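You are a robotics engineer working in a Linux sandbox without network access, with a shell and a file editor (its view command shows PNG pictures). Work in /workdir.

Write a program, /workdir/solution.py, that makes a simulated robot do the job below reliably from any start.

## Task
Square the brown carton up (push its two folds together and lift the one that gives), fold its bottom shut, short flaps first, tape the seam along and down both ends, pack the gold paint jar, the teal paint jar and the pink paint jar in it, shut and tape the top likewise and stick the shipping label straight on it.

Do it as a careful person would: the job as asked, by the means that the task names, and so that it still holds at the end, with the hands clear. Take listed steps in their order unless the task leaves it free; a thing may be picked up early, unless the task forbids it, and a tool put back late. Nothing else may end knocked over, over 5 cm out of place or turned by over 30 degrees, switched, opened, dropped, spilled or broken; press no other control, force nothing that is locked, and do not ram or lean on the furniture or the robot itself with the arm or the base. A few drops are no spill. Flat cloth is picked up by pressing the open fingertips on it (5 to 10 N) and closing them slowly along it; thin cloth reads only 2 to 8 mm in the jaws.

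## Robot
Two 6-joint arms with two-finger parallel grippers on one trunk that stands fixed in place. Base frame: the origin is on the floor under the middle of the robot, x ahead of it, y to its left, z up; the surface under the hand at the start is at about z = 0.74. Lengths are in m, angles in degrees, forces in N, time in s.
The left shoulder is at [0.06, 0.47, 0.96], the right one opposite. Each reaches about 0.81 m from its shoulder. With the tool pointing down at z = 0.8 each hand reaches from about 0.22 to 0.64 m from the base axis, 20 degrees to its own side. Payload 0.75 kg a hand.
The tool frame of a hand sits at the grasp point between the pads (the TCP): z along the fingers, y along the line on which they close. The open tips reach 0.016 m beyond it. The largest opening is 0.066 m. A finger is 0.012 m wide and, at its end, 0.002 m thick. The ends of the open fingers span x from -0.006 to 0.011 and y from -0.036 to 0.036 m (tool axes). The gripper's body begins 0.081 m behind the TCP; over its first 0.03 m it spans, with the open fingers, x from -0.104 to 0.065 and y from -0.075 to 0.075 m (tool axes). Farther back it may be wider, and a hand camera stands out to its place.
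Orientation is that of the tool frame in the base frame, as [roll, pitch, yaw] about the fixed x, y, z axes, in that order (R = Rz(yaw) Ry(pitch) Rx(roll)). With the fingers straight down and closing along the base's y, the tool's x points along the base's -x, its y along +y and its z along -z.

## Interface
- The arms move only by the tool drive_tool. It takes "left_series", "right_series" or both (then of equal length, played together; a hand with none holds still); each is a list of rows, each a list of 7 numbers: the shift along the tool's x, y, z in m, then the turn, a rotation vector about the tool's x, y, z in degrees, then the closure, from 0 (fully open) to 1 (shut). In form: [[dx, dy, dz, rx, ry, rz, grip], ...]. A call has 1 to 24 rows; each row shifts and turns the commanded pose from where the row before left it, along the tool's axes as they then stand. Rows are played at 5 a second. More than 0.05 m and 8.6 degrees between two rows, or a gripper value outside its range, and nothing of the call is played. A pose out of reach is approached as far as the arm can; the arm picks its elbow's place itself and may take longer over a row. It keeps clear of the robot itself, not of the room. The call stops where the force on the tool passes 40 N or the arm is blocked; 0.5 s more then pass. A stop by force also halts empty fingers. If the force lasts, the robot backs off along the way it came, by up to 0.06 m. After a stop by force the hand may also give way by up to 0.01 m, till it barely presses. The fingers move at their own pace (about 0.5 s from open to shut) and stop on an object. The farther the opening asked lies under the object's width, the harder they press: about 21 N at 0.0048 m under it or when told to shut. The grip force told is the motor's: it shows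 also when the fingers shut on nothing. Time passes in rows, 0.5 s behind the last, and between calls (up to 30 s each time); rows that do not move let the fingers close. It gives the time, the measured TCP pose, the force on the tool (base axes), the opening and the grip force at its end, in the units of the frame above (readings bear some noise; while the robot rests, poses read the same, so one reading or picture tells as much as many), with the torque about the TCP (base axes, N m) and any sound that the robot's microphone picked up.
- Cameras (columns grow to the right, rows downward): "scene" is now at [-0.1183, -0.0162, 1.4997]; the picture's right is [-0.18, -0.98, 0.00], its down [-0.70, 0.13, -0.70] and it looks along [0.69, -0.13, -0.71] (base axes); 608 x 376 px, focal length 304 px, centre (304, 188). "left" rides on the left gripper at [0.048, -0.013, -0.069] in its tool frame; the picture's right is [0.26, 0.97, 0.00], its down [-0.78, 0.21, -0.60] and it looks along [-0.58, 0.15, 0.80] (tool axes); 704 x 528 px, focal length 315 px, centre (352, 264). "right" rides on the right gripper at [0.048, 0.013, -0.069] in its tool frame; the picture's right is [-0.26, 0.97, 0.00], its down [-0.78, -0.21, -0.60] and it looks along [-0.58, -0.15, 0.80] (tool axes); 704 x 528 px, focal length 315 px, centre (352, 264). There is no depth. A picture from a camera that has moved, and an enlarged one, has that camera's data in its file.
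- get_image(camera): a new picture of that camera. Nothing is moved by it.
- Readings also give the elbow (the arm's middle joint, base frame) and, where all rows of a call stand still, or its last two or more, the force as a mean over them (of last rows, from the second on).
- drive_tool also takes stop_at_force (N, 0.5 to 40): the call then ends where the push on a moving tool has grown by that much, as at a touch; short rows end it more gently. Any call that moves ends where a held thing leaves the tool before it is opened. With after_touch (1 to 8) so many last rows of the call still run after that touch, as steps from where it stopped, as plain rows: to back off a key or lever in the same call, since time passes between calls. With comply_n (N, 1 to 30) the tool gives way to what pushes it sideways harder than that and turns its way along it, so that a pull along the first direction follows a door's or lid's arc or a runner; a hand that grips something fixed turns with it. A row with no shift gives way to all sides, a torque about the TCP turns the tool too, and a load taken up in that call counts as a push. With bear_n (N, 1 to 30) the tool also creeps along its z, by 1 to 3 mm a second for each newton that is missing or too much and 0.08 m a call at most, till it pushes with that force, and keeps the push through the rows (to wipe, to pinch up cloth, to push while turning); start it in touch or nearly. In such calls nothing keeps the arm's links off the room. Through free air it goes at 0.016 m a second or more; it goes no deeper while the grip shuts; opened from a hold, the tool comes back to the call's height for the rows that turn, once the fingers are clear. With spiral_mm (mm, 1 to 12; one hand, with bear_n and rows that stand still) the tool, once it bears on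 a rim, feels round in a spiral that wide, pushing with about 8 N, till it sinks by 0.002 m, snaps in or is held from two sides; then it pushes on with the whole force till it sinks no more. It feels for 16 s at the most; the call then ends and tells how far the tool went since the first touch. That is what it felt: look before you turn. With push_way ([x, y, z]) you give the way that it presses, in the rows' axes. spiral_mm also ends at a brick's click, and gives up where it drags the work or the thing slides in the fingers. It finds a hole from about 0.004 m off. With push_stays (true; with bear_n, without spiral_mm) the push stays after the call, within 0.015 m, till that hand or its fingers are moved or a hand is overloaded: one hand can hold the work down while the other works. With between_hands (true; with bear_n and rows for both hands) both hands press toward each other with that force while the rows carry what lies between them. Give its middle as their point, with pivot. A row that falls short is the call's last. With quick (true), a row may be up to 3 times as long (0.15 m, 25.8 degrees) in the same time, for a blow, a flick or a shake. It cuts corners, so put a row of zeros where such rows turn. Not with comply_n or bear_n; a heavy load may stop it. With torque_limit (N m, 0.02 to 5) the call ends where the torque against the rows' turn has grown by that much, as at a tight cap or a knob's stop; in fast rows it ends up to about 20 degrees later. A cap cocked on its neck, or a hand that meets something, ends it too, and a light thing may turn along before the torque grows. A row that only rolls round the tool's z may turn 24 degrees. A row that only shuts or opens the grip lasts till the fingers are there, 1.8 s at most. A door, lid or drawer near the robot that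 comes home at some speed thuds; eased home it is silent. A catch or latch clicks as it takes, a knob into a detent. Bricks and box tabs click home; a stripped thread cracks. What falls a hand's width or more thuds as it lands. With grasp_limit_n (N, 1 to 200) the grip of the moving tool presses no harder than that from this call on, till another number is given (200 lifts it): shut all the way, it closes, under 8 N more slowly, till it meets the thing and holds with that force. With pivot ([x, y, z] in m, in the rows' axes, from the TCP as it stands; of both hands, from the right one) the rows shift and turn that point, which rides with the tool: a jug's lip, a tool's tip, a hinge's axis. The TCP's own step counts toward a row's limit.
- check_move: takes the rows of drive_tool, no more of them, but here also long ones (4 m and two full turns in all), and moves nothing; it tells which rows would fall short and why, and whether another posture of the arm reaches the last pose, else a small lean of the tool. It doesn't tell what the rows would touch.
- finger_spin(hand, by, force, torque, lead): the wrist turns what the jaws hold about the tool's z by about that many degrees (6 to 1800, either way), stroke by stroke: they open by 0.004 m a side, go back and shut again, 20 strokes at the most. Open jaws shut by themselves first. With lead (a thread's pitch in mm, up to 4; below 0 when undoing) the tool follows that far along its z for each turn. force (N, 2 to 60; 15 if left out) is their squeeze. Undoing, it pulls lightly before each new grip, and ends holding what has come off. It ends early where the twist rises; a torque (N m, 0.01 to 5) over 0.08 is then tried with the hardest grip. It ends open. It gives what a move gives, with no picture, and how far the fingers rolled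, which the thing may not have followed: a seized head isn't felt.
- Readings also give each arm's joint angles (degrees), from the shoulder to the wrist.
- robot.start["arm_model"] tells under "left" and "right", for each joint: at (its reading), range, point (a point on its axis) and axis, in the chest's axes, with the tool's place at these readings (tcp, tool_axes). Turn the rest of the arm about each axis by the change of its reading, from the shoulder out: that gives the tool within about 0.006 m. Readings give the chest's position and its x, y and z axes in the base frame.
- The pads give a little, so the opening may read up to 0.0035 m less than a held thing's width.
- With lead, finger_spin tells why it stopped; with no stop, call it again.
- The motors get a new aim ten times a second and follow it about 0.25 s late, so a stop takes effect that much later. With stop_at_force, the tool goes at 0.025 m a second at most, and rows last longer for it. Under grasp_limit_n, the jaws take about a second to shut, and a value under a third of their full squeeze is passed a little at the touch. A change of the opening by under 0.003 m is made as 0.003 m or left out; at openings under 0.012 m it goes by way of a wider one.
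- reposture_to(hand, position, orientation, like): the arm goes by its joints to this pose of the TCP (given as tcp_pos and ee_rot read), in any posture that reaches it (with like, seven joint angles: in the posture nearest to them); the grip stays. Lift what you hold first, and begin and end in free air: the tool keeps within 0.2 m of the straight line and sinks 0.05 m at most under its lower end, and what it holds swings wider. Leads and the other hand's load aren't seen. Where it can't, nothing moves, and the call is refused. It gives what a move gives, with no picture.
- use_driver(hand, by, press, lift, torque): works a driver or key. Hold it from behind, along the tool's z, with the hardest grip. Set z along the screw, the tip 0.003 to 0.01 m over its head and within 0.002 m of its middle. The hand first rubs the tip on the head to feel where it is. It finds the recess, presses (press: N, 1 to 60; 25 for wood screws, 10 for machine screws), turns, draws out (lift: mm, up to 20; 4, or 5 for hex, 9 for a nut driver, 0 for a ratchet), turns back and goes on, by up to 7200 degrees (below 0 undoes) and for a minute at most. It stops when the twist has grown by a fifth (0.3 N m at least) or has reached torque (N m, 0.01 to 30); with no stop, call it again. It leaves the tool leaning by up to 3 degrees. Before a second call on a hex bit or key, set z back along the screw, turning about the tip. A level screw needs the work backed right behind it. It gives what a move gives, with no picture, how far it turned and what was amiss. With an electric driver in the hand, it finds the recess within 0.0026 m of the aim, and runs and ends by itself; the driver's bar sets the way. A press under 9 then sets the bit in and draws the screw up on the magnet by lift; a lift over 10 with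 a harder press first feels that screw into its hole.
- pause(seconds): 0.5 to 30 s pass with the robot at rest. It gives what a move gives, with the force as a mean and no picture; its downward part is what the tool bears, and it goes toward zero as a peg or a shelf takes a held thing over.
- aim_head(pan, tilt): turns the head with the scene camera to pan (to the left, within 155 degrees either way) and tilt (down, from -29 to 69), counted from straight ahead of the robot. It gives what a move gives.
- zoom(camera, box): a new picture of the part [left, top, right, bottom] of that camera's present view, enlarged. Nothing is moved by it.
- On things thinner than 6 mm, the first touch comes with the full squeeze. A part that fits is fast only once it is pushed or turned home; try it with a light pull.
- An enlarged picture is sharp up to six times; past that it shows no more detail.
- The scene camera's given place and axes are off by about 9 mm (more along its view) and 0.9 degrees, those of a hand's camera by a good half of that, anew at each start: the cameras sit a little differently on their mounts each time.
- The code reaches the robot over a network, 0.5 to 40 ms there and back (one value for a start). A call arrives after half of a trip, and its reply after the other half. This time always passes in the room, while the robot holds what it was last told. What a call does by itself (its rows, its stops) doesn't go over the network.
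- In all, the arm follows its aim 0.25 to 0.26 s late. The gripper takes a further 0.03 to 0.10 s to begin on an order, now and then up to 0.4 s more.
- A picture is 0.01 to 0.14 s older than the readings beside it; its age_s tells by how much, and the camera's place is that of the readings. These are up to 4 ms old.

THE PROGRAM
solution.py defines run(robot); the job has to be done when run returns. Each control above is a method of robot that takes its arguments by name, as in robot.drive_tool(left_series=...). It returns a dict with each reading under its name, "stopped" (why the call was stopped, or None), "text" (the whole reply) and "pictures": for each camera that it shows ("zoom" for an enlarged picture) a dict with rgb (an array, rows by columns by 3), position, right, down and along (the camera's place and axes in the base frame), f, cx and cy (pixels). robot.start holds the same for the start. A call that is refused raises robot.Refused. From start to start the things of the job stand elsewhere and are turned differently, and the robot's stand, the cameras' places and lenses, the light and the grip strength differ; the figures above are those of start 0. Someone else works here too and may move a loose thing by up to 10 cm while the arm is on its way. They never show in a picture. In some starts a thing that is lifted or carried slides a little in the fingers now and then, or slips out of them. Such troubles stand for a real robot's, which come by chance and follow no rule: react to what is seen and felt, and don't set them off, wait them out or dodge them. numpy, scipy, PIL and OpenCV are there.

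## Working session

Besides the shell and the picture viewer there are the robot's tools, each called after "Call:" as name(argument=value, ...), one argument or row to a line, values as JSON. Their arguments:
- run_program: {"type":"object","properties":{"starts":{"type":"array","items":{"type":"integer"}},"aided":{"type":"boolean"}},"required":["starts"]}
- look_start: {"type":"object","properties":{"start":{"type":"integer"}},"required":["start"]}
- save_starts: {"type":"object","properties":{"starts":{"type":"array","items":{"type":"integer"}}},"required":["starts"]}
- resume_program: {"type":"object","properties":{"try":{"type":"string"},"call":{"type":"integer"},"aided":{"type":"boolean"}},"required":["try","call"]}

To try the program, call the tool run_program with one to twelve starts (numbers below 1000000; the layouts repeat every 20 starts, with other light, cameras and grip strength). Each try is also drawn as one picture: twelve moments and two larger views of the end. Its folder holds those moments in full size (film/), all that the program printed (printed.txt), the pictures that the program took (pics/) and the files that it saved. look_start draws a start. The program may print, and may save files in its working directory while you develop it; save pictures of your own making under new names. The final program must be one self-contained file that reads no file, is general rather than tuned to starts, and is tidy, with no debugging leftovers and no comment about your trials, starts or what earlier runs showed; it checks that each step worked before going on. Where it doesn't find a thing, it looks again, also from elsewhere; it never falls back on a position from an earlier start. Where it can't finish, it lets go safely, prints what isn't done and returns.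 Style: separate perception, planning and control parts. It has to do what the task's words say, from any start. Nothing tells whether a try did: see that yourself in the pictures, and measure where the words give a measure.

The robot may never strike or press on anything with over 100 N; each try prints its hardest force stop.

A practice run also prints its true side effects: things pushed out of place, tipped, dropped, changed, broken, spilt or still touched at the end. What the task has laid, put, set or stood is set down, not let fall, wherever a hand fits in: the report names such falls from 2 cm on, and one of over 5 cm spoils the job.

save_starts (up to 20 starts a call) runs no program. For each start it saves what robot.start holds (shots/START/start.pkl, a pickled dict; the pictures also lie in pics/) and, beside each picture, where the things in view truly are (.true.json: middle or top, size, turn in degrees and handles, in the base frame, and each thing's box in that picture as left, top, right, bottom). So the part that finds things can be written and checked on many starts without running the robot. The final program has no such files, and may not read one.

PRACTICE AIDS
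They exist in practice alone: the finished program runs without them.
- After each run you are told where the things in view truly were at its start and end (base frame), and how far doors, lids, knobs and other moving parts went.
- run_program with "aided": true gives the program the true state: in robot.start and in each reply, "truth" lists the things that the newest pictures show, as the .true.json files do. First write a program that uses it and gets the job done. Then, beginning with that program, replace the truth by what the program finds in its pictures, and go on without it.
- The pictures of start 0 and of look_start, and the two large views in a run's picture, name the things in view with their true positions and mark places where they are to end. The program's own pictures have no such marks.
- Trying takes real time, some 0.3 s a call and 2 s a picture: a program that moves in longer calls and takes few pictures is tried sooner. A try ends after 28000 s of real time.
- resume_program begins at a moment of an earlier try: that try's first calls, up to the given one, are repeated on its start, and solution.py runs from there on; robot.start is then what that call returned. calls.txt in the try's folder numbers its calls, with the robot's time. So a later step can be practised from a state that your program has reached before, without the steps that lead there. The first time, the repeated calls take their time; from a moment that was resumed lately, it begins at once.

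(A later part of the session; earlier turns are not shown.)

```bash
cd /workdir; ls; wc -l src/* dev/*.py tools/*
```

```text
__pycache__
dev
log.txt
old
pics
runs
shots
solution.py
src
start0
tools
v
   185 src/a_geom.py
   124 src/b_things.py
   274 src/c_percept.py
   401 src/d_plan.py
   153 src/e_control.py
    57 src/z_dev.py
   335 dev/common.py
   123 dev/lib.py
    35 dev/opening.py
    24 dev/run.py
    15 dev/x.py
     2 tools/b.sh
    15 tools/calib0.py
    34 tools/calib1.py
    17 tools/calib2.py
    12 tools/calib3.py
    17 tools/colours.py
    19 tools/common.py
    35 tools/dry.py
    21 tools/fr.py
     2 tools/last.sh
    10 tools/layouts.py
     4 tools/m.sh
    17 tools/mont.py
    16 tools/pt.py
    11 tools/pt1.py
     7 tools/pt2.py
     3 tools/s.sh
     3 tools/show.sh
    25 tools/study.py
  1996 total
```

```bash
cd /workdir; cat src/a_geom.py src/b_things.py
```

```text
from dataclasses import dataclass, replace
from functools import cached_property, lru_cache

import cv2
import numpy as np
from scipy import ndimage, optimize
from scipy.spatial.transform import Rotation

# =====================================================================================================
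# Geometry
# =====================================================================================================

UP = np.array([0.0, 0.0, 1.0])


def vec(*parts):
    return np.array(parts, float)


def sin(degrees):
    return np.sin(np.radians(degrees))


def cos(degrees):
    return np.cos(np.radians(degrees))


def atan(y, x):
    return np.degrees(np.arctan2(y, x))


def norm(v):
    return float(np.linalg.norm(v))


def unit(v):
    return np.asarray(v, float) / norm(v)


def wrap(degrees, period=360):
    return (degrees + period / 2) % period - period / 2


def turn(rotation_vector):
    """Rotation matrix of a rotation vector in degrees."""
    return cv2.Rodrigues(np.radians(np.asarray(rotation_vector, float)))[0]


def turn_of(matrix):
    return np.degrees(Rotation.from_matrix(matrix).as_rotvec())


def rx(degrees):
    return turn((degrees, 0, 0))


def ry(degrees):
    return turn((0, degrees, 0))


def rz(degrees):
    return turn((0, 0, degrees))


def axes(z, y=None, x=None):
    """Axes with the given z, and with y or x as near to the given one as that allows."""
    z = unit(z)
    if y is None:
        y = np.cross(z, x)
    x = unit(np.cross(y, z))
    return np.column_stack([x, np.cross(z, x), z])


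class Pose:
    """A place and axes; also a frame in which points and other poses are given."""

    def __init__(self, p, R=np.eye(3)):
        self.p, self.R = np.array(p, float), np.array(R, float)

    def __matmul__(self, other):
        if isinstance(other, Pose):
            return Pose(self @ other.p, self.R @ other.R)
        return self.p + np.asarray(other, float) @ self.R.T

    def inverse(self):
        return Pose(-self.R.T @ self.p, self.R.T)

    def shifted(self, *shift):
        return Pose(self.p + np.ravel(shift), self.R)

    def toward(self, other, share):
        return Pose(self.p + share * (other.p - self.p), self.R @ turn(share * turn_of(self.R.T @ other.R)))

    @property
    def yaw(self):
        return atan(self.R[1, 0], self.R[0, 0])


# ----- the arms ---------------------------------------------------------------------------------------

HANDS = ("left", "right")
SIDE = {"left": 1, "right": -1}
UPPER_ARM, FOREARM, HAND, ELBOW_OFFSET = 0.3059, 0.3, 0.1997, 11.31
JOINT_RANGE = np.array([[-175, 175], [-104, 70], [2, 178], [-175, 175], [-105, 126], [-175, 175]], float)


def shoulder(hand):
    return vec(0.06, 0.47 * SIDE[hand], 0.96)


def tool_at(hand, joints):
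    """Forward kinematics."""
    swing, lift, elbow, twist, bend, roll = joints
    s = -SIDE[hand]
    forearm = rz(s * swing) @ ry(lift + elbow - 90)
    wrist = shoulder(hand) + rz(s * swing) @ ry(lift + ELBOW_OFFSET) @ UP * UPPER_ARM + forearm[:, 0] * FOREARM
    R = forearm @ rx(s * twist) @ ry(bend) @ rx(s * roll) @ ry(90)
    return Pose(wrist + R[:, 2] * HAND, R)


def joints_for(hand, pose):
    """Inverse kinematics with the elbow up; None where the pose is out of reach."""
    s = -SIDE[hand]
    wrist = pose.p - pose.R[:, 2] * HAND - shoulder(hand)
    swing, out, reach = atan(wrist[1], wrist[0]), norm(wrist[:2]), norm(wrist)
    if not 0.05 < reach < UPPER_ARM + FOREARM - 1e-4:
        return None
    inner = np.degrees(np.arccos((UPPER_ARM ** 2 + reach ** 2 - FOREARM ** 2) / (2 * UPPER_ARM * reach)))
    lean = atan(out, wrist[2]) - inner
    pitch = atan(UPPER_ARM * cos(lean) - wrist[2], out - UPPER_ARM * sin(lean))
    M = (rz(swing) @ ry(pitch)).T @ pose.R @ ry(-90)
    bend = np.degrees(np.arccos(np.clip(M[0, 0], -1, 1)))
    lift = lean - ELBOW_OFFSET
    return vec(s * swing, lift, pitch + 90 - lift, s * atan(M[1, 0], -M[2, 0]), bend, s * atan(M[0, 1], M[0, 2]))


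def within_reach(hand, pose):
    """The pose itself, or the nearest one with the same axes that the arm reaches."""
    wrist = pose @ (0, 0, -HAND) - shoulder(hand)
    return pose.shifted(-unit(wrist) * max(0.0, norm(wrist) - (UPPER_ARM + FOREARM - 0.006)))


def flip_wrist(joints):
    """The other posture of the wrist for the same pose."""
    return wrap(joints * vec(1, 1, 1, 1, -1, 1) + vec(0, 0, 0, 180, 0, 180))


def between(poses, step=0.02, swing=5.0):
    """The poses with more of them in between."""
    path = [poses[0]]
    for first, second in zip(poses, poses[1:]):
        way = first.inverse() @ second
        count = int(np.ceil(max(norm(way.p) / step, norm(turn_of(way.R)) / swing, 1e-9)))
        path += [first.toward(second, (k + 1) / count) for k in range(count)]
    return path


def wrist_travel(hand, first, second):
    """Degrees that the forearm would twist between two poses at its fastest pace; it whirls near a straight wrist."""
    twists = [joints_for(hand, within_reach(hand, first.toward(second, k / 4)))[3] for k in range(5)]
    return 4 * np.abs(wrap(np.diff(twists), 180)).max()


def wrist_kept(joints, flipped):
    """The joints along a way as the arm takes them: the wrist has two postures, and keeps the one that it begins in."""
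    return np.unwrap(flip_wrist(joints) if flipped else joints, period=360, axis=0)


def joint_spare(joints):
    return float(np.minimum(joints - JOINT_RANGE[:, 0], JOINT_RANGE[:, 1] - joints).min())


def joint_room(hand, *poses, flipped=False):
    """Degrees to the nearest joint limit along the poses; negative where the arm can't take them one after another."""
    joints = np.array([joints_for(hand, within_reach(hand, pose)) for pose in between(poses)])
    return joint_spare(wrist_kept(joints, flipped))


def posture_for(hand, pose, *path):
    """Joints for the pose from which the path can be played, with the forearm twisted little if that will do."""
    poses = [within_reach(hand, each) for each in (pose, *path)]
    joints = joints_for(hand, poses[0])
    options = [(min(joint_room(hand, *poses, flipped=flipped), 20) - abs(option[3]) / 30, option)
               for flipped, option in ((False, joints), (True, flip_wrist(joints)))]
    return max(options, key=lambda scored: scored[0])[1]
# ----- the things -------------------------------------------------------------------------------------
# A shape is a list of convex parts, each an array of its corners.

TABLE = 0.74
PLATE_FRONT, PLATE_REAR, PLATE_SIDE, PLATE_TOP = 0.18, -0.24, 0.605, 0.83
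JARS = ("gold", "teal", "pink")
JAR_RADIUS, JAR_HEIGHT = 0.024, 0.064
LENGTH, WIDTH, DEPTH, FLAP, CARD = 0.22, 0.15, 0.096, 0.075, 0.0035
LABEL_LENGTH, LABEL_WIDTH, FEEDER_TOP = 0.114, 0.076, 0.815


def block(xs, ys, zs):
    return np.array([(x, y, z) for x in xs for y in ys for z in zs], float)


def cylinder(x, y, radius, zs):
    return np.array([(x + radius * cos(a), y + radius * sin(a), z) for a in range(0, 360, 15) for z in zs])


def placed(pose, shape):
    return [pose @ part for part in shape]


def on_table(x, y, yaw=0.0, height=0.0):
    return Pose((x, y, TABLE + height), rz(yaw))


JAR = [cylinder(0, 0, 0.0238, (0.003, 0.043)), cylinder(0, 0, 0.0225, (0.05, JAR_HEIGHT))]
LABEL = [block((-LABEL_LENGTH / 2, LABEL_LENGTH / 2), (-LABEL_WIDTH / 2, LABEL_WIDTH / 2), (0,))]
FEEDER = [block((-0.034, 0.086), (-0.06, 0.06), (TABLE - FEEDER_TOP, 0))]
LEAFLET = [np.array([(x, y, z) for x, z in ((0, 0), (0.134, 0.265)) for y in (-0.21, 0.21)])]
LEAFLET_BULK = [block((0.134 * k / 10, 0.19), (-0.21, 0.21), (0, 0.265 * (k + 0.5) / 10)) for k in range(10)]
PLATE = [block((PLATE_REAR, PLATE_FRONT), (-PLATE_SIDE, PLATE_SIDE), (PLATE_TOP - 0.03, PLATE_TOP))]

# The tape gun's frame: from the middle of the roller, x toward the nose, z up as the gun lies on the table.
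GUN_AXIS_HEIGHT = 0.029
GUN_ROLL = [cylinder(-0.108, 0.06, 0.054, (-0.023, 0.025))]
GUN_RED = [cylinder(-0.108, 0.06, 0.037, (0.026,)), block((-0.291, -0.166), (0.0235, 0.0435), (-0.017, 0.017))]
GUN = GUN_ROLL + GUN_RED + [cylinder(0, 0, 0.012, (-0.026, 0.026))]

# How far the short and the long flaps of one end are folded in.
FLAPS_OPEN, SHORTS_IN, FLAPS_SHUT = (0, 0), (93, 0), (93, 90)
STANDING, LYING, UPSIDE_DOWN = 0, -90, -180
FLAT_SKEW = 88.0


def wall_frame(kind, side, skew):
    """The middle of a wall's inner face, y outward. Side 1 is the left short wall and the far long one."""
    if kind == "short":
        return Pose((-side * LENGTH / 2, 0, 0), rz(90 * side - skew))
    return Pose(side * WIDTH / 2 * vec(sin(skew), cos(skew), 0), rz(90 - 90 * side))


HINGE_HEIGHT = {"short": DEPTH / 2 - 0.004, "long": DEPTH / 2}


@lru_cache(maxsize=64)
def carton_panels(skew, flaps, other_flaps):
    panels = []
    for index, (kind, span) in enumerate((("short", WIDTH), ("long", LENGTH))):
        flap = block((0.0025 - span / 2, span / 2 - 0.0025), (0, CARD), (0, FLAP))
        parts = [block((-span / 2, span / 2), (0, CARD), (-DEPTH / 2, DEPTH / 2))]
        parts += [(Pose((0, 0, HINGE_HEIGHT[kind]), rx(angles[index])) @ flap) * (1, 1, end)
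                  for end, angles in ((1, flaps), (-1, other_flaps))]
        panels += [wall_frame(kind, side, skew) @ part for side in (1, -1) for part in parts]
    return np.array(panels)


@dataclass(frozen=True)
class Carton:
    """The carton, resting on the table.

    Its frame lies in its middle, with x along the seam toward the right hand and z toward the end that is worked on.
    That end is up while it stands and toward the robot while it lies. Skew is how far it is from square.
    """

    x: float
    y: float
    heading: float = 0.0
    roll: float = STANDING
    skew: float = 0.0
    flaps: tuple = FLAPS_OPEN
    other_flaps: tuple = FLAPS_OPEN

    def but(self, **changes):
        return replace(self, **changes)

    def at(self, place):
        return self.but(x=place[0], y=place[1], heading=place[2])

    def toward(self, other, share):
        return self.but(**{name: getattr(self, name) + share * (getattr(other, name) - getattr(self, name))
                           for name in ("x", "y", "heading", "roll", "skew")})

    @property
    def place(self):
        return vec(self.x, self.y, self.heading)

    @cached_property
    def pose(self):
        R = rz(self.heading) @ ry(self.roll) @ rz(-90)
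        return Pose((self.x, self.y, TABLE - (carton_panels(self.skew, self.flaps, self.other_flaps) @ R[2]).min()), R)

    @property
    def shape(self):
        return self.pose @ carton_panels(self.skew, self.flaps, self.other_flaps)

    @property
    def rim(self):
        return self.pose @ Pose((0, 0, DEPTH / 2))

    def hinge(self, kind, hand):
        """On the crease of the flap that this hand works: y outward, z along the open flap."""
        return self.pose @ wall_frame(kind, SIDE[hand], self.skew) @ Pose((0, CARD / 2, HINGE_HEIGHT[kind]))

    @property
    def floor(self):
        """While it lies: on the table under the middle of its lower wall, x away from the robot."""
        return on_table(self.x, self.y, self.heading) @ Pose((0, WIDTH / 2 * sin(self.skew), 0))

    def skewed(self, skew):
        """While it lies: with another skew and the lower wall left in its place."""
        x, y, _ = self.floor @ (0, -WIDTH / 2 * sin(skew), 0)
        return self.but(x=x, y=y, skew=skew)
```

```bash
cd /workdir; cat src/c_percept.py
```

```text
# =====================================================================================================
# Perception
# =====================================================================================================

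# hue, its tolerance, and the ranges of saturation and of brightness; the table is grey with brightness 1
COLOURS = {
    "card": (31, 13, (0.22, 0.61), (0.15, 9)),
    "tape": (30, 6.5, (0.6, 9), (0.25, 9)),
    "brown": (31, 13, (0.22, 9), (0.15, 9)),
    "gold": (43, 6.5, (0.5, 9), (0.5, 9)),
    "teal": (177, 20, (0.4, 9), (0.3, 9)),
    "pink": (331, 16, (0.42, 9), (0.4, 9)),
    "red": (3, 13, (0.42, 9), (0.3, 9)),
    "vivid": (0, 999, (0.33, 9), (0.25, 9)),
    "white": (0, 999, (-9, 0.15), (1.25, 9)),
    "grey": (0, 999, (-9, 0.13), (0.68, 1.3)),
    "dark": (0, 999, (-9, 0.28), (-9, 0.6)),
}


def ramp(excess, width):
    return np.clip(0.5 + excess / width, 0, 1)


class View:
    """A picture with the camera that took it."""

    def __init__(self, picture, mount=Pose((0, 0, 0)), grey=128.0):
        self.picture = picture
        self.pose = Pose(picture["position"], np.column_stack([picture[k] for k in ("right", "down", "along")])) @ mount
        self.focal, self.centre = picture["f"], vec(picture["cx"], picture["cy"]) - 0.5
        self.size = vec(*picture["rgb"].shape[1::-1])
        self.grey, self.hsv = grey, None

    def pixels(self, points):
        seen = (np.asarray(points) - self.pose.p) @ self.pose.R
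        return self.centre + self.focal * seen[..., :2] / np.maximum(seen[..., 2:], 1e-3)

    def on_level(self, pixels, z):
        """Where the rays through the pixels meet a level."""
        flat = (np.asarray(pixels, float) - self.centre) / self.focal
        rays = np.concatenate([flat, np.ones_like(flat[..., :1])], -1) @ self.pose.R.T
        return self.pose.p + rays * (z - self.pose.p[2]) / rays[..., 2:]

    def scale(self, point):
        """Pixels to a metre at a point."""
        return self.focal / ((np.asarray(point) - self.pose.p) @ self.pose.R[:, 2])

    def colour(self, name):
        """From 0 to 1 for each pixel."""
        if self.hsv is None:
            balanced = cv2.GaussianBlur(np.float32(self.picture["rgb"] / self.grey), (0, 0), 0.7)
            self.hsv = cv2.split(cv2.cvtColor(balanced, cv2.COLOR_RGB2HSV))
        hue, tolerance, *ranges = COLOURS[name]
        match = ramp(tolerance - np.abs(wrap(self.hsv[0] - hue)), 4)
        for channel, (low, high) in zip(self.hsv[1:], ranges):
            match = match * ramp(np.minimum(channel - low, high - channel), 0.1)
        return np.float32(match)

    def mask(self, shape):
        mask = np.zeros(self.picture["rgb"].shape[:2], np.uint8)
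        for part in shape:
            corners = np.int32(np.clip(self.pixels(part), -9000, 9000) * 16)
            cv2.fillConvexPoly(mask, cv2.convexHull(corners), 1, cv2.LINE_8, 4)
        return mask

    def at(self, image, points, outside=0.0):
        """The values of an image of this view at points of the room."""
        return sample(image, self.pixels(points), outside)

    def evidence(self, name):
        """1 where a thing of that colour is, -1 where it is not, 0 where an arm may hide it."""
        return (2 * self.colour(name) - 1) * (1 - self.colour("dark"))


def sample(image, pixels, outside=0.0):
    return ndimage.map_coordinates(image, [pixels[..., 1], pixels[..., 0]], order=1, cval=outside)


def covered(view, evidence, shape):
    mask = view.mask(shape)
    return cv2.mean(evidence, mask)[0] * cv2.countNonZero(mask)


def climb(score, guess, steps, halvings=5):
    """Pattern search for the numbers with the highest score."""
    best, steps = vec(*guess), vec(*steps)
    top = score(best)
    ways = list(np.eye(len(best)))
    ways += [a + sign * b for k, a in enumerate(ways) for b in ways[:k] for sign in (1, -1)]
    for _ in range(halvings + 1):
        for _ in range(12):
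            before = top
            for way in ways:
                for sign in (1, -1):
                    while (tried := score(best + sign * way * steps)) > top:
                        best, top = best + sign * way * steps, tried
            if top == before:
                break
        steps = steps / 2
    return best, top


def filled(view, name, shape):
    """The share of a shape's unhidden part that has the colour."""
    mask = view.mask(shape)
    return cv2.mean(view.colour(name), mask)[0] / max(1e-3, cv2.mean(1 - view.colour("dark") * (1 - view.colour(name)), mask)[0])


# ----- the scene camera's mount and colours -----------------------------------------------------------

def plate_edges():
    """Points on the rear and side edges of the robot's own base plate, and the ways out from them."""
    rear = [((PLATE_REAR, y, PLATE_TOP), (-1, 0, 0)) for y in np.linspace(-0.585, 0.585, 70)]
    sides = [((x, s * PLATE_SIDE, PLATE_TOP), (0, s, 0)) for x in np.linspace(-0.23, -0.08, 25) for s in (1, -1)]
    return (np.array(column, float) for column in zip(*rear, *sides))


def edges_seen(view, reach):
    """The plate's edge points that show as a step from dark to bright, with their pixels and normals."""
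    points, ways = plate_edges()
    pixels = view.pixels(points)
    along = view.pixels(points + 0.001 * np.cross(UP, ways)) - pixels
    along /= np.linalg.norm(along, axis=1, keepdims=True) + 1e-9
    normal = along[:, ::-1] * (-1, 1)
    offsets = np.arange(-reach, reach + 0.1, 0.25)
    across = pixels[:, None] + offsets[:, None] * normal[:, None]
    bright = np.float32(view.picture["rgb"].max(2))
    profile = np.mean([sample(bright, across + k * along[:, None], np.nan) for k in (-1, 0, 1)], 0)
    slope = ndimage.gaussian_filter1d(profile, 3, axis=1, order=1, mode="nearest")
    found = []
    for k in np.flatnonzero(np.isfinite(profile).all(1)):
        peak = slope[k].argmax()
        if 8 <= peak < len(offsets) - 8 and profile[k, peak + 8] > 1.4 * profile[k, peak - 8]:
            before, top, after = slope[k, peak - 1:peak + 2]
            offset = offsets[peak] + 0.125 * (before - after) / (before - 2 * top + after - 1e-9)
            found.append((*points[k], *(pixels[k] + offset * normal[k]), *normal[k]))
    return np.reshape(found, (-1, 7))


def mount_from(pictures):
    """How the scene camera truly sits on its mount, from pictures of the base plate."""
    usual = vec(0.006, 0.006, 0.009, 0.6, 0.6, 0.6)
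    numbers = np.zeros(6)

    def mount(x):
        return Pose(x[:3], turn(x[3:]))

    for reach in (16, 7, 4):
        seen = [edges_seen(View(picture, mount(numbers)), reach * picture["f"] / 250) for picture in pictures]

        def misses(x):
            gaps = [np.sum((View(picture, mount(x)).pixels(rows[:, :3]) - rows[:, 3:5]) * rows[:, 5:], 1)
                    for picture, rows in zip(pictures, seen)]
            return np.concatenate([*gaps, 0.25 * x / usual])

        numbers = optimize.least_squares(misses, numbers, loss="cauchy", f_scale=reach / 10, x_scale=usual).x
    return mount(numbers)


def table_grey(view):
    """The colour of the bare table in this camera."""
    points = block(np.linspace(0.32, 0.6, 15), np.linspace(-0.3, 0.7, 40), (TABLE,))
    colours = np.stack([view.at(np.float32(channel), points) for channel in cv2.split(view.picture["rgb"])], -1)
    return np.median(colours[(colours.min(1) > 0.75 * colours.max(1)) & (colours.max(1) > 0.8 * np.median(colours))], 0)


# ----- the things -------------------------------------------------------------------------------------

def blobs(view, mask, z, least):
    """The middles, on a level, of the patches of at least that area (m2) over the table; the largest first."""
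    _, _, stats, middles = cv2.connectedComponentsWithStats(np.uint8(mask > 0.5))
    found = [(area / view.scale(point) ** 2, point)
             for area, point in zip(stats[1:, cv2.CC_STAT_AREA], view.on_level(middles[1:], z))]
    return [point for area, point in sorted(found, key=lambda blob: -blob[0])
            if area > least and 0.17 < point[0] < 0.8 and abs(point[1]) < 0.9]


def find_jar(view, colour, foot=TABLE):
    """The foot of the upright jar of that colour, or None. Its label is left out, and its colour must end with it."""
    match, evidence = view.colour(colour), view.evidence(colour)
    top, around = [cylinder(0, 0, 0.023, (0.044, JAR_HEIGHT))], [cylinder(0, 0, 0.035, (-0.004, 0.072))]

    def quality(x):
        jar = Pose((*x, foot))
        inside, ring = view.mask(placed(jar, top)), view.mask(placed(jar, around)) & ~view.mask(placed(jar, JAR))
        return cv2.mean(evidence, inside)[0] - 1.5 * cv2.mean(match, ring)[0]

    fits = [climb(quality, point[:2], (0.008, 0.008), 4) for point in blobs(view, match, foot + 0.05, 0.0005)[:4]]
    place, best = max(fits, key=lambda result: result[1], default=(None, 0))
    return vec(*place, foot) if best > 0.45 else None


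def fit_on_table(view, layers, starts, height=0.0, steps=(0.016, 0.016, 8)):
    """The place and yaw at which the shapes of the layers, each with its evidence, fit best."""
    def score(x):
        return sum(covered(view, evidence, placed(on_table(*x, height), shape)) for evidence, shape in layers)

    rough = max((climb(score, start, steps, 1) for start in starts), key=lambda result: result[1])[0]
    return on_table(*climb(score, rough, np.divide(steps, 4), 3)[0], height)


def find_gun(view):
    """The frame of the tape gun as it lies, or None."""
    rolls = blobs(view, view.colour("tape"), TABLE + 0.04, 0.002)
    starts = [(*(roll - rz(yaw) @ (-0.11, 0.058, 0))[:2], yaw) for roll in rolls[:3] for yaw in (-30, 10, 50)]
    if not starts:
        return None
    body = np.maximum(view.evidence("tape"), view.evidence("red"))
    gun = fit_on_table(view, [(view.evidence("red"), GUN_RED), (body, GUN_ROLL)], starts, GUN_AXIS_HEIGHT)
    return gun if filled(view, "red", placed(gun, GUN_RED)) > 0.7 else None


def fit_carton(view, evidence, guess, free_skew=False, reach=0.016):
    """The carton that covers the evidence best near a guess, and its score in m2."""
    def carton(x):
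        return guess.but(x=x[0], y=x[1], heading=x[2], skew=x[3] if free_skew else guess.skew)

    count = 4 if free_skew else 3
    smooth = cv2.GaussianBlur(evidence, (0, 0), 0.0015 * view.scale(guess.pose.p))
    best, score = climb(lambda x: covered(view, smooth, carton(x).shape), (*guess.place, guess.skew)[:count],
                        (reach, reach, 6, 6)[:count], 4)
    return carton(best), score / view.scale(guess.pose.p) ** 2


def cloths(view):
    """The rough bulk of each brightly coloured thing on the table."""
    vivid = np.uint8(view.colour("vivid") * (1 - view.colour("brown")) > 0.5)
    shape = []
    for outline in cv2.findContours(vivid, cv2.RETR_EXTERNAL, cv2.CHAIN_APPROX_SIMPLE)[0]:
        points = view.on_level(cv2.convexHull(outline)[:, 0], TABLE + 0.02)
        middle = points.mean(0)
        if cv2.contourArea(outline) > 0.007 * view.scale(middle) ** 2 and 0.2 < middle[0] < 0.8:
            shape.append(points + 0.03 * UP)
    return shape


def paper(view):
    """White paper, its print included."""
    size = 2 * int(0.006 * view.scale((0.5, 0, TABLE))) + 1
    closed = cv2.morphologyEx(np.uint8(view.colour("white") > 0.5), cv2.MORPH_CLOSE, np.ones((size, size)))
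    return np.maximum(view.colour("white"), np.float32(cv2.erode(np.uint8(ndimage.binary_fill_holes(closed)), None)))


def find_label(view, z, yaws=(-25, 0, 25), near=None):
    """The frame of the label where it lies level, x along it, or None."""
    sheet = paper(view)
    best, found = 0.6, None
    for middle in blobs(view, sheet, z, 0.003)[:5]:
        if near is not None and norm(middle[:2] - near[:2]) > 0.12:
            continue
        label = fit_on_table(view, [(2 * sheet - 1, LABEL)], [(*middle[:2], yaw) for yaw in yaws], z - TABLE, (0.008, 0.008, 8))
        inside = view.mask(placed(label, LABEL))
        ring = view.mask(placed(label, [LABEL[0] * 1.3])) - inside
        quality = cv2.mean(sheet, inside)[0] - cv2.mean(sheet, ring)[0]
        if quality > best:
            best, found = quality, label
    return found


def find_leaflet(view):
    """The middle of the foot of the leaflet that stands behind the work, x toward its back, or None."""
    sheet = paper(view)
    middles = blobs(view, sheet, TABLE + 0.13, 0.03)
    starts = [(middle[0] - 0.067, middle[1], 0) for middle in middles if abs(middle[1]) < 0.5]
    return fit_on_table(view, [(2 * sheet - 1, LEAFLET)], starts) if starts else None


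def find_table_edge(view):
    """How far ahead the table begins."""
    xs = np.arange(0.2, 0.36, 0.004)
    top = np.maximum(view.colour("grey"), view.colour("white"))
    bare = np.array([np.quantile(view.at(top, block((x,), np.linspace(-0.45, 0.45, 60), (TABLE,))), 0.8) for x in xs])
    return xs[np.flatnonzero(np.r_[True, bare[1:] < 0.7])[-1]]
```

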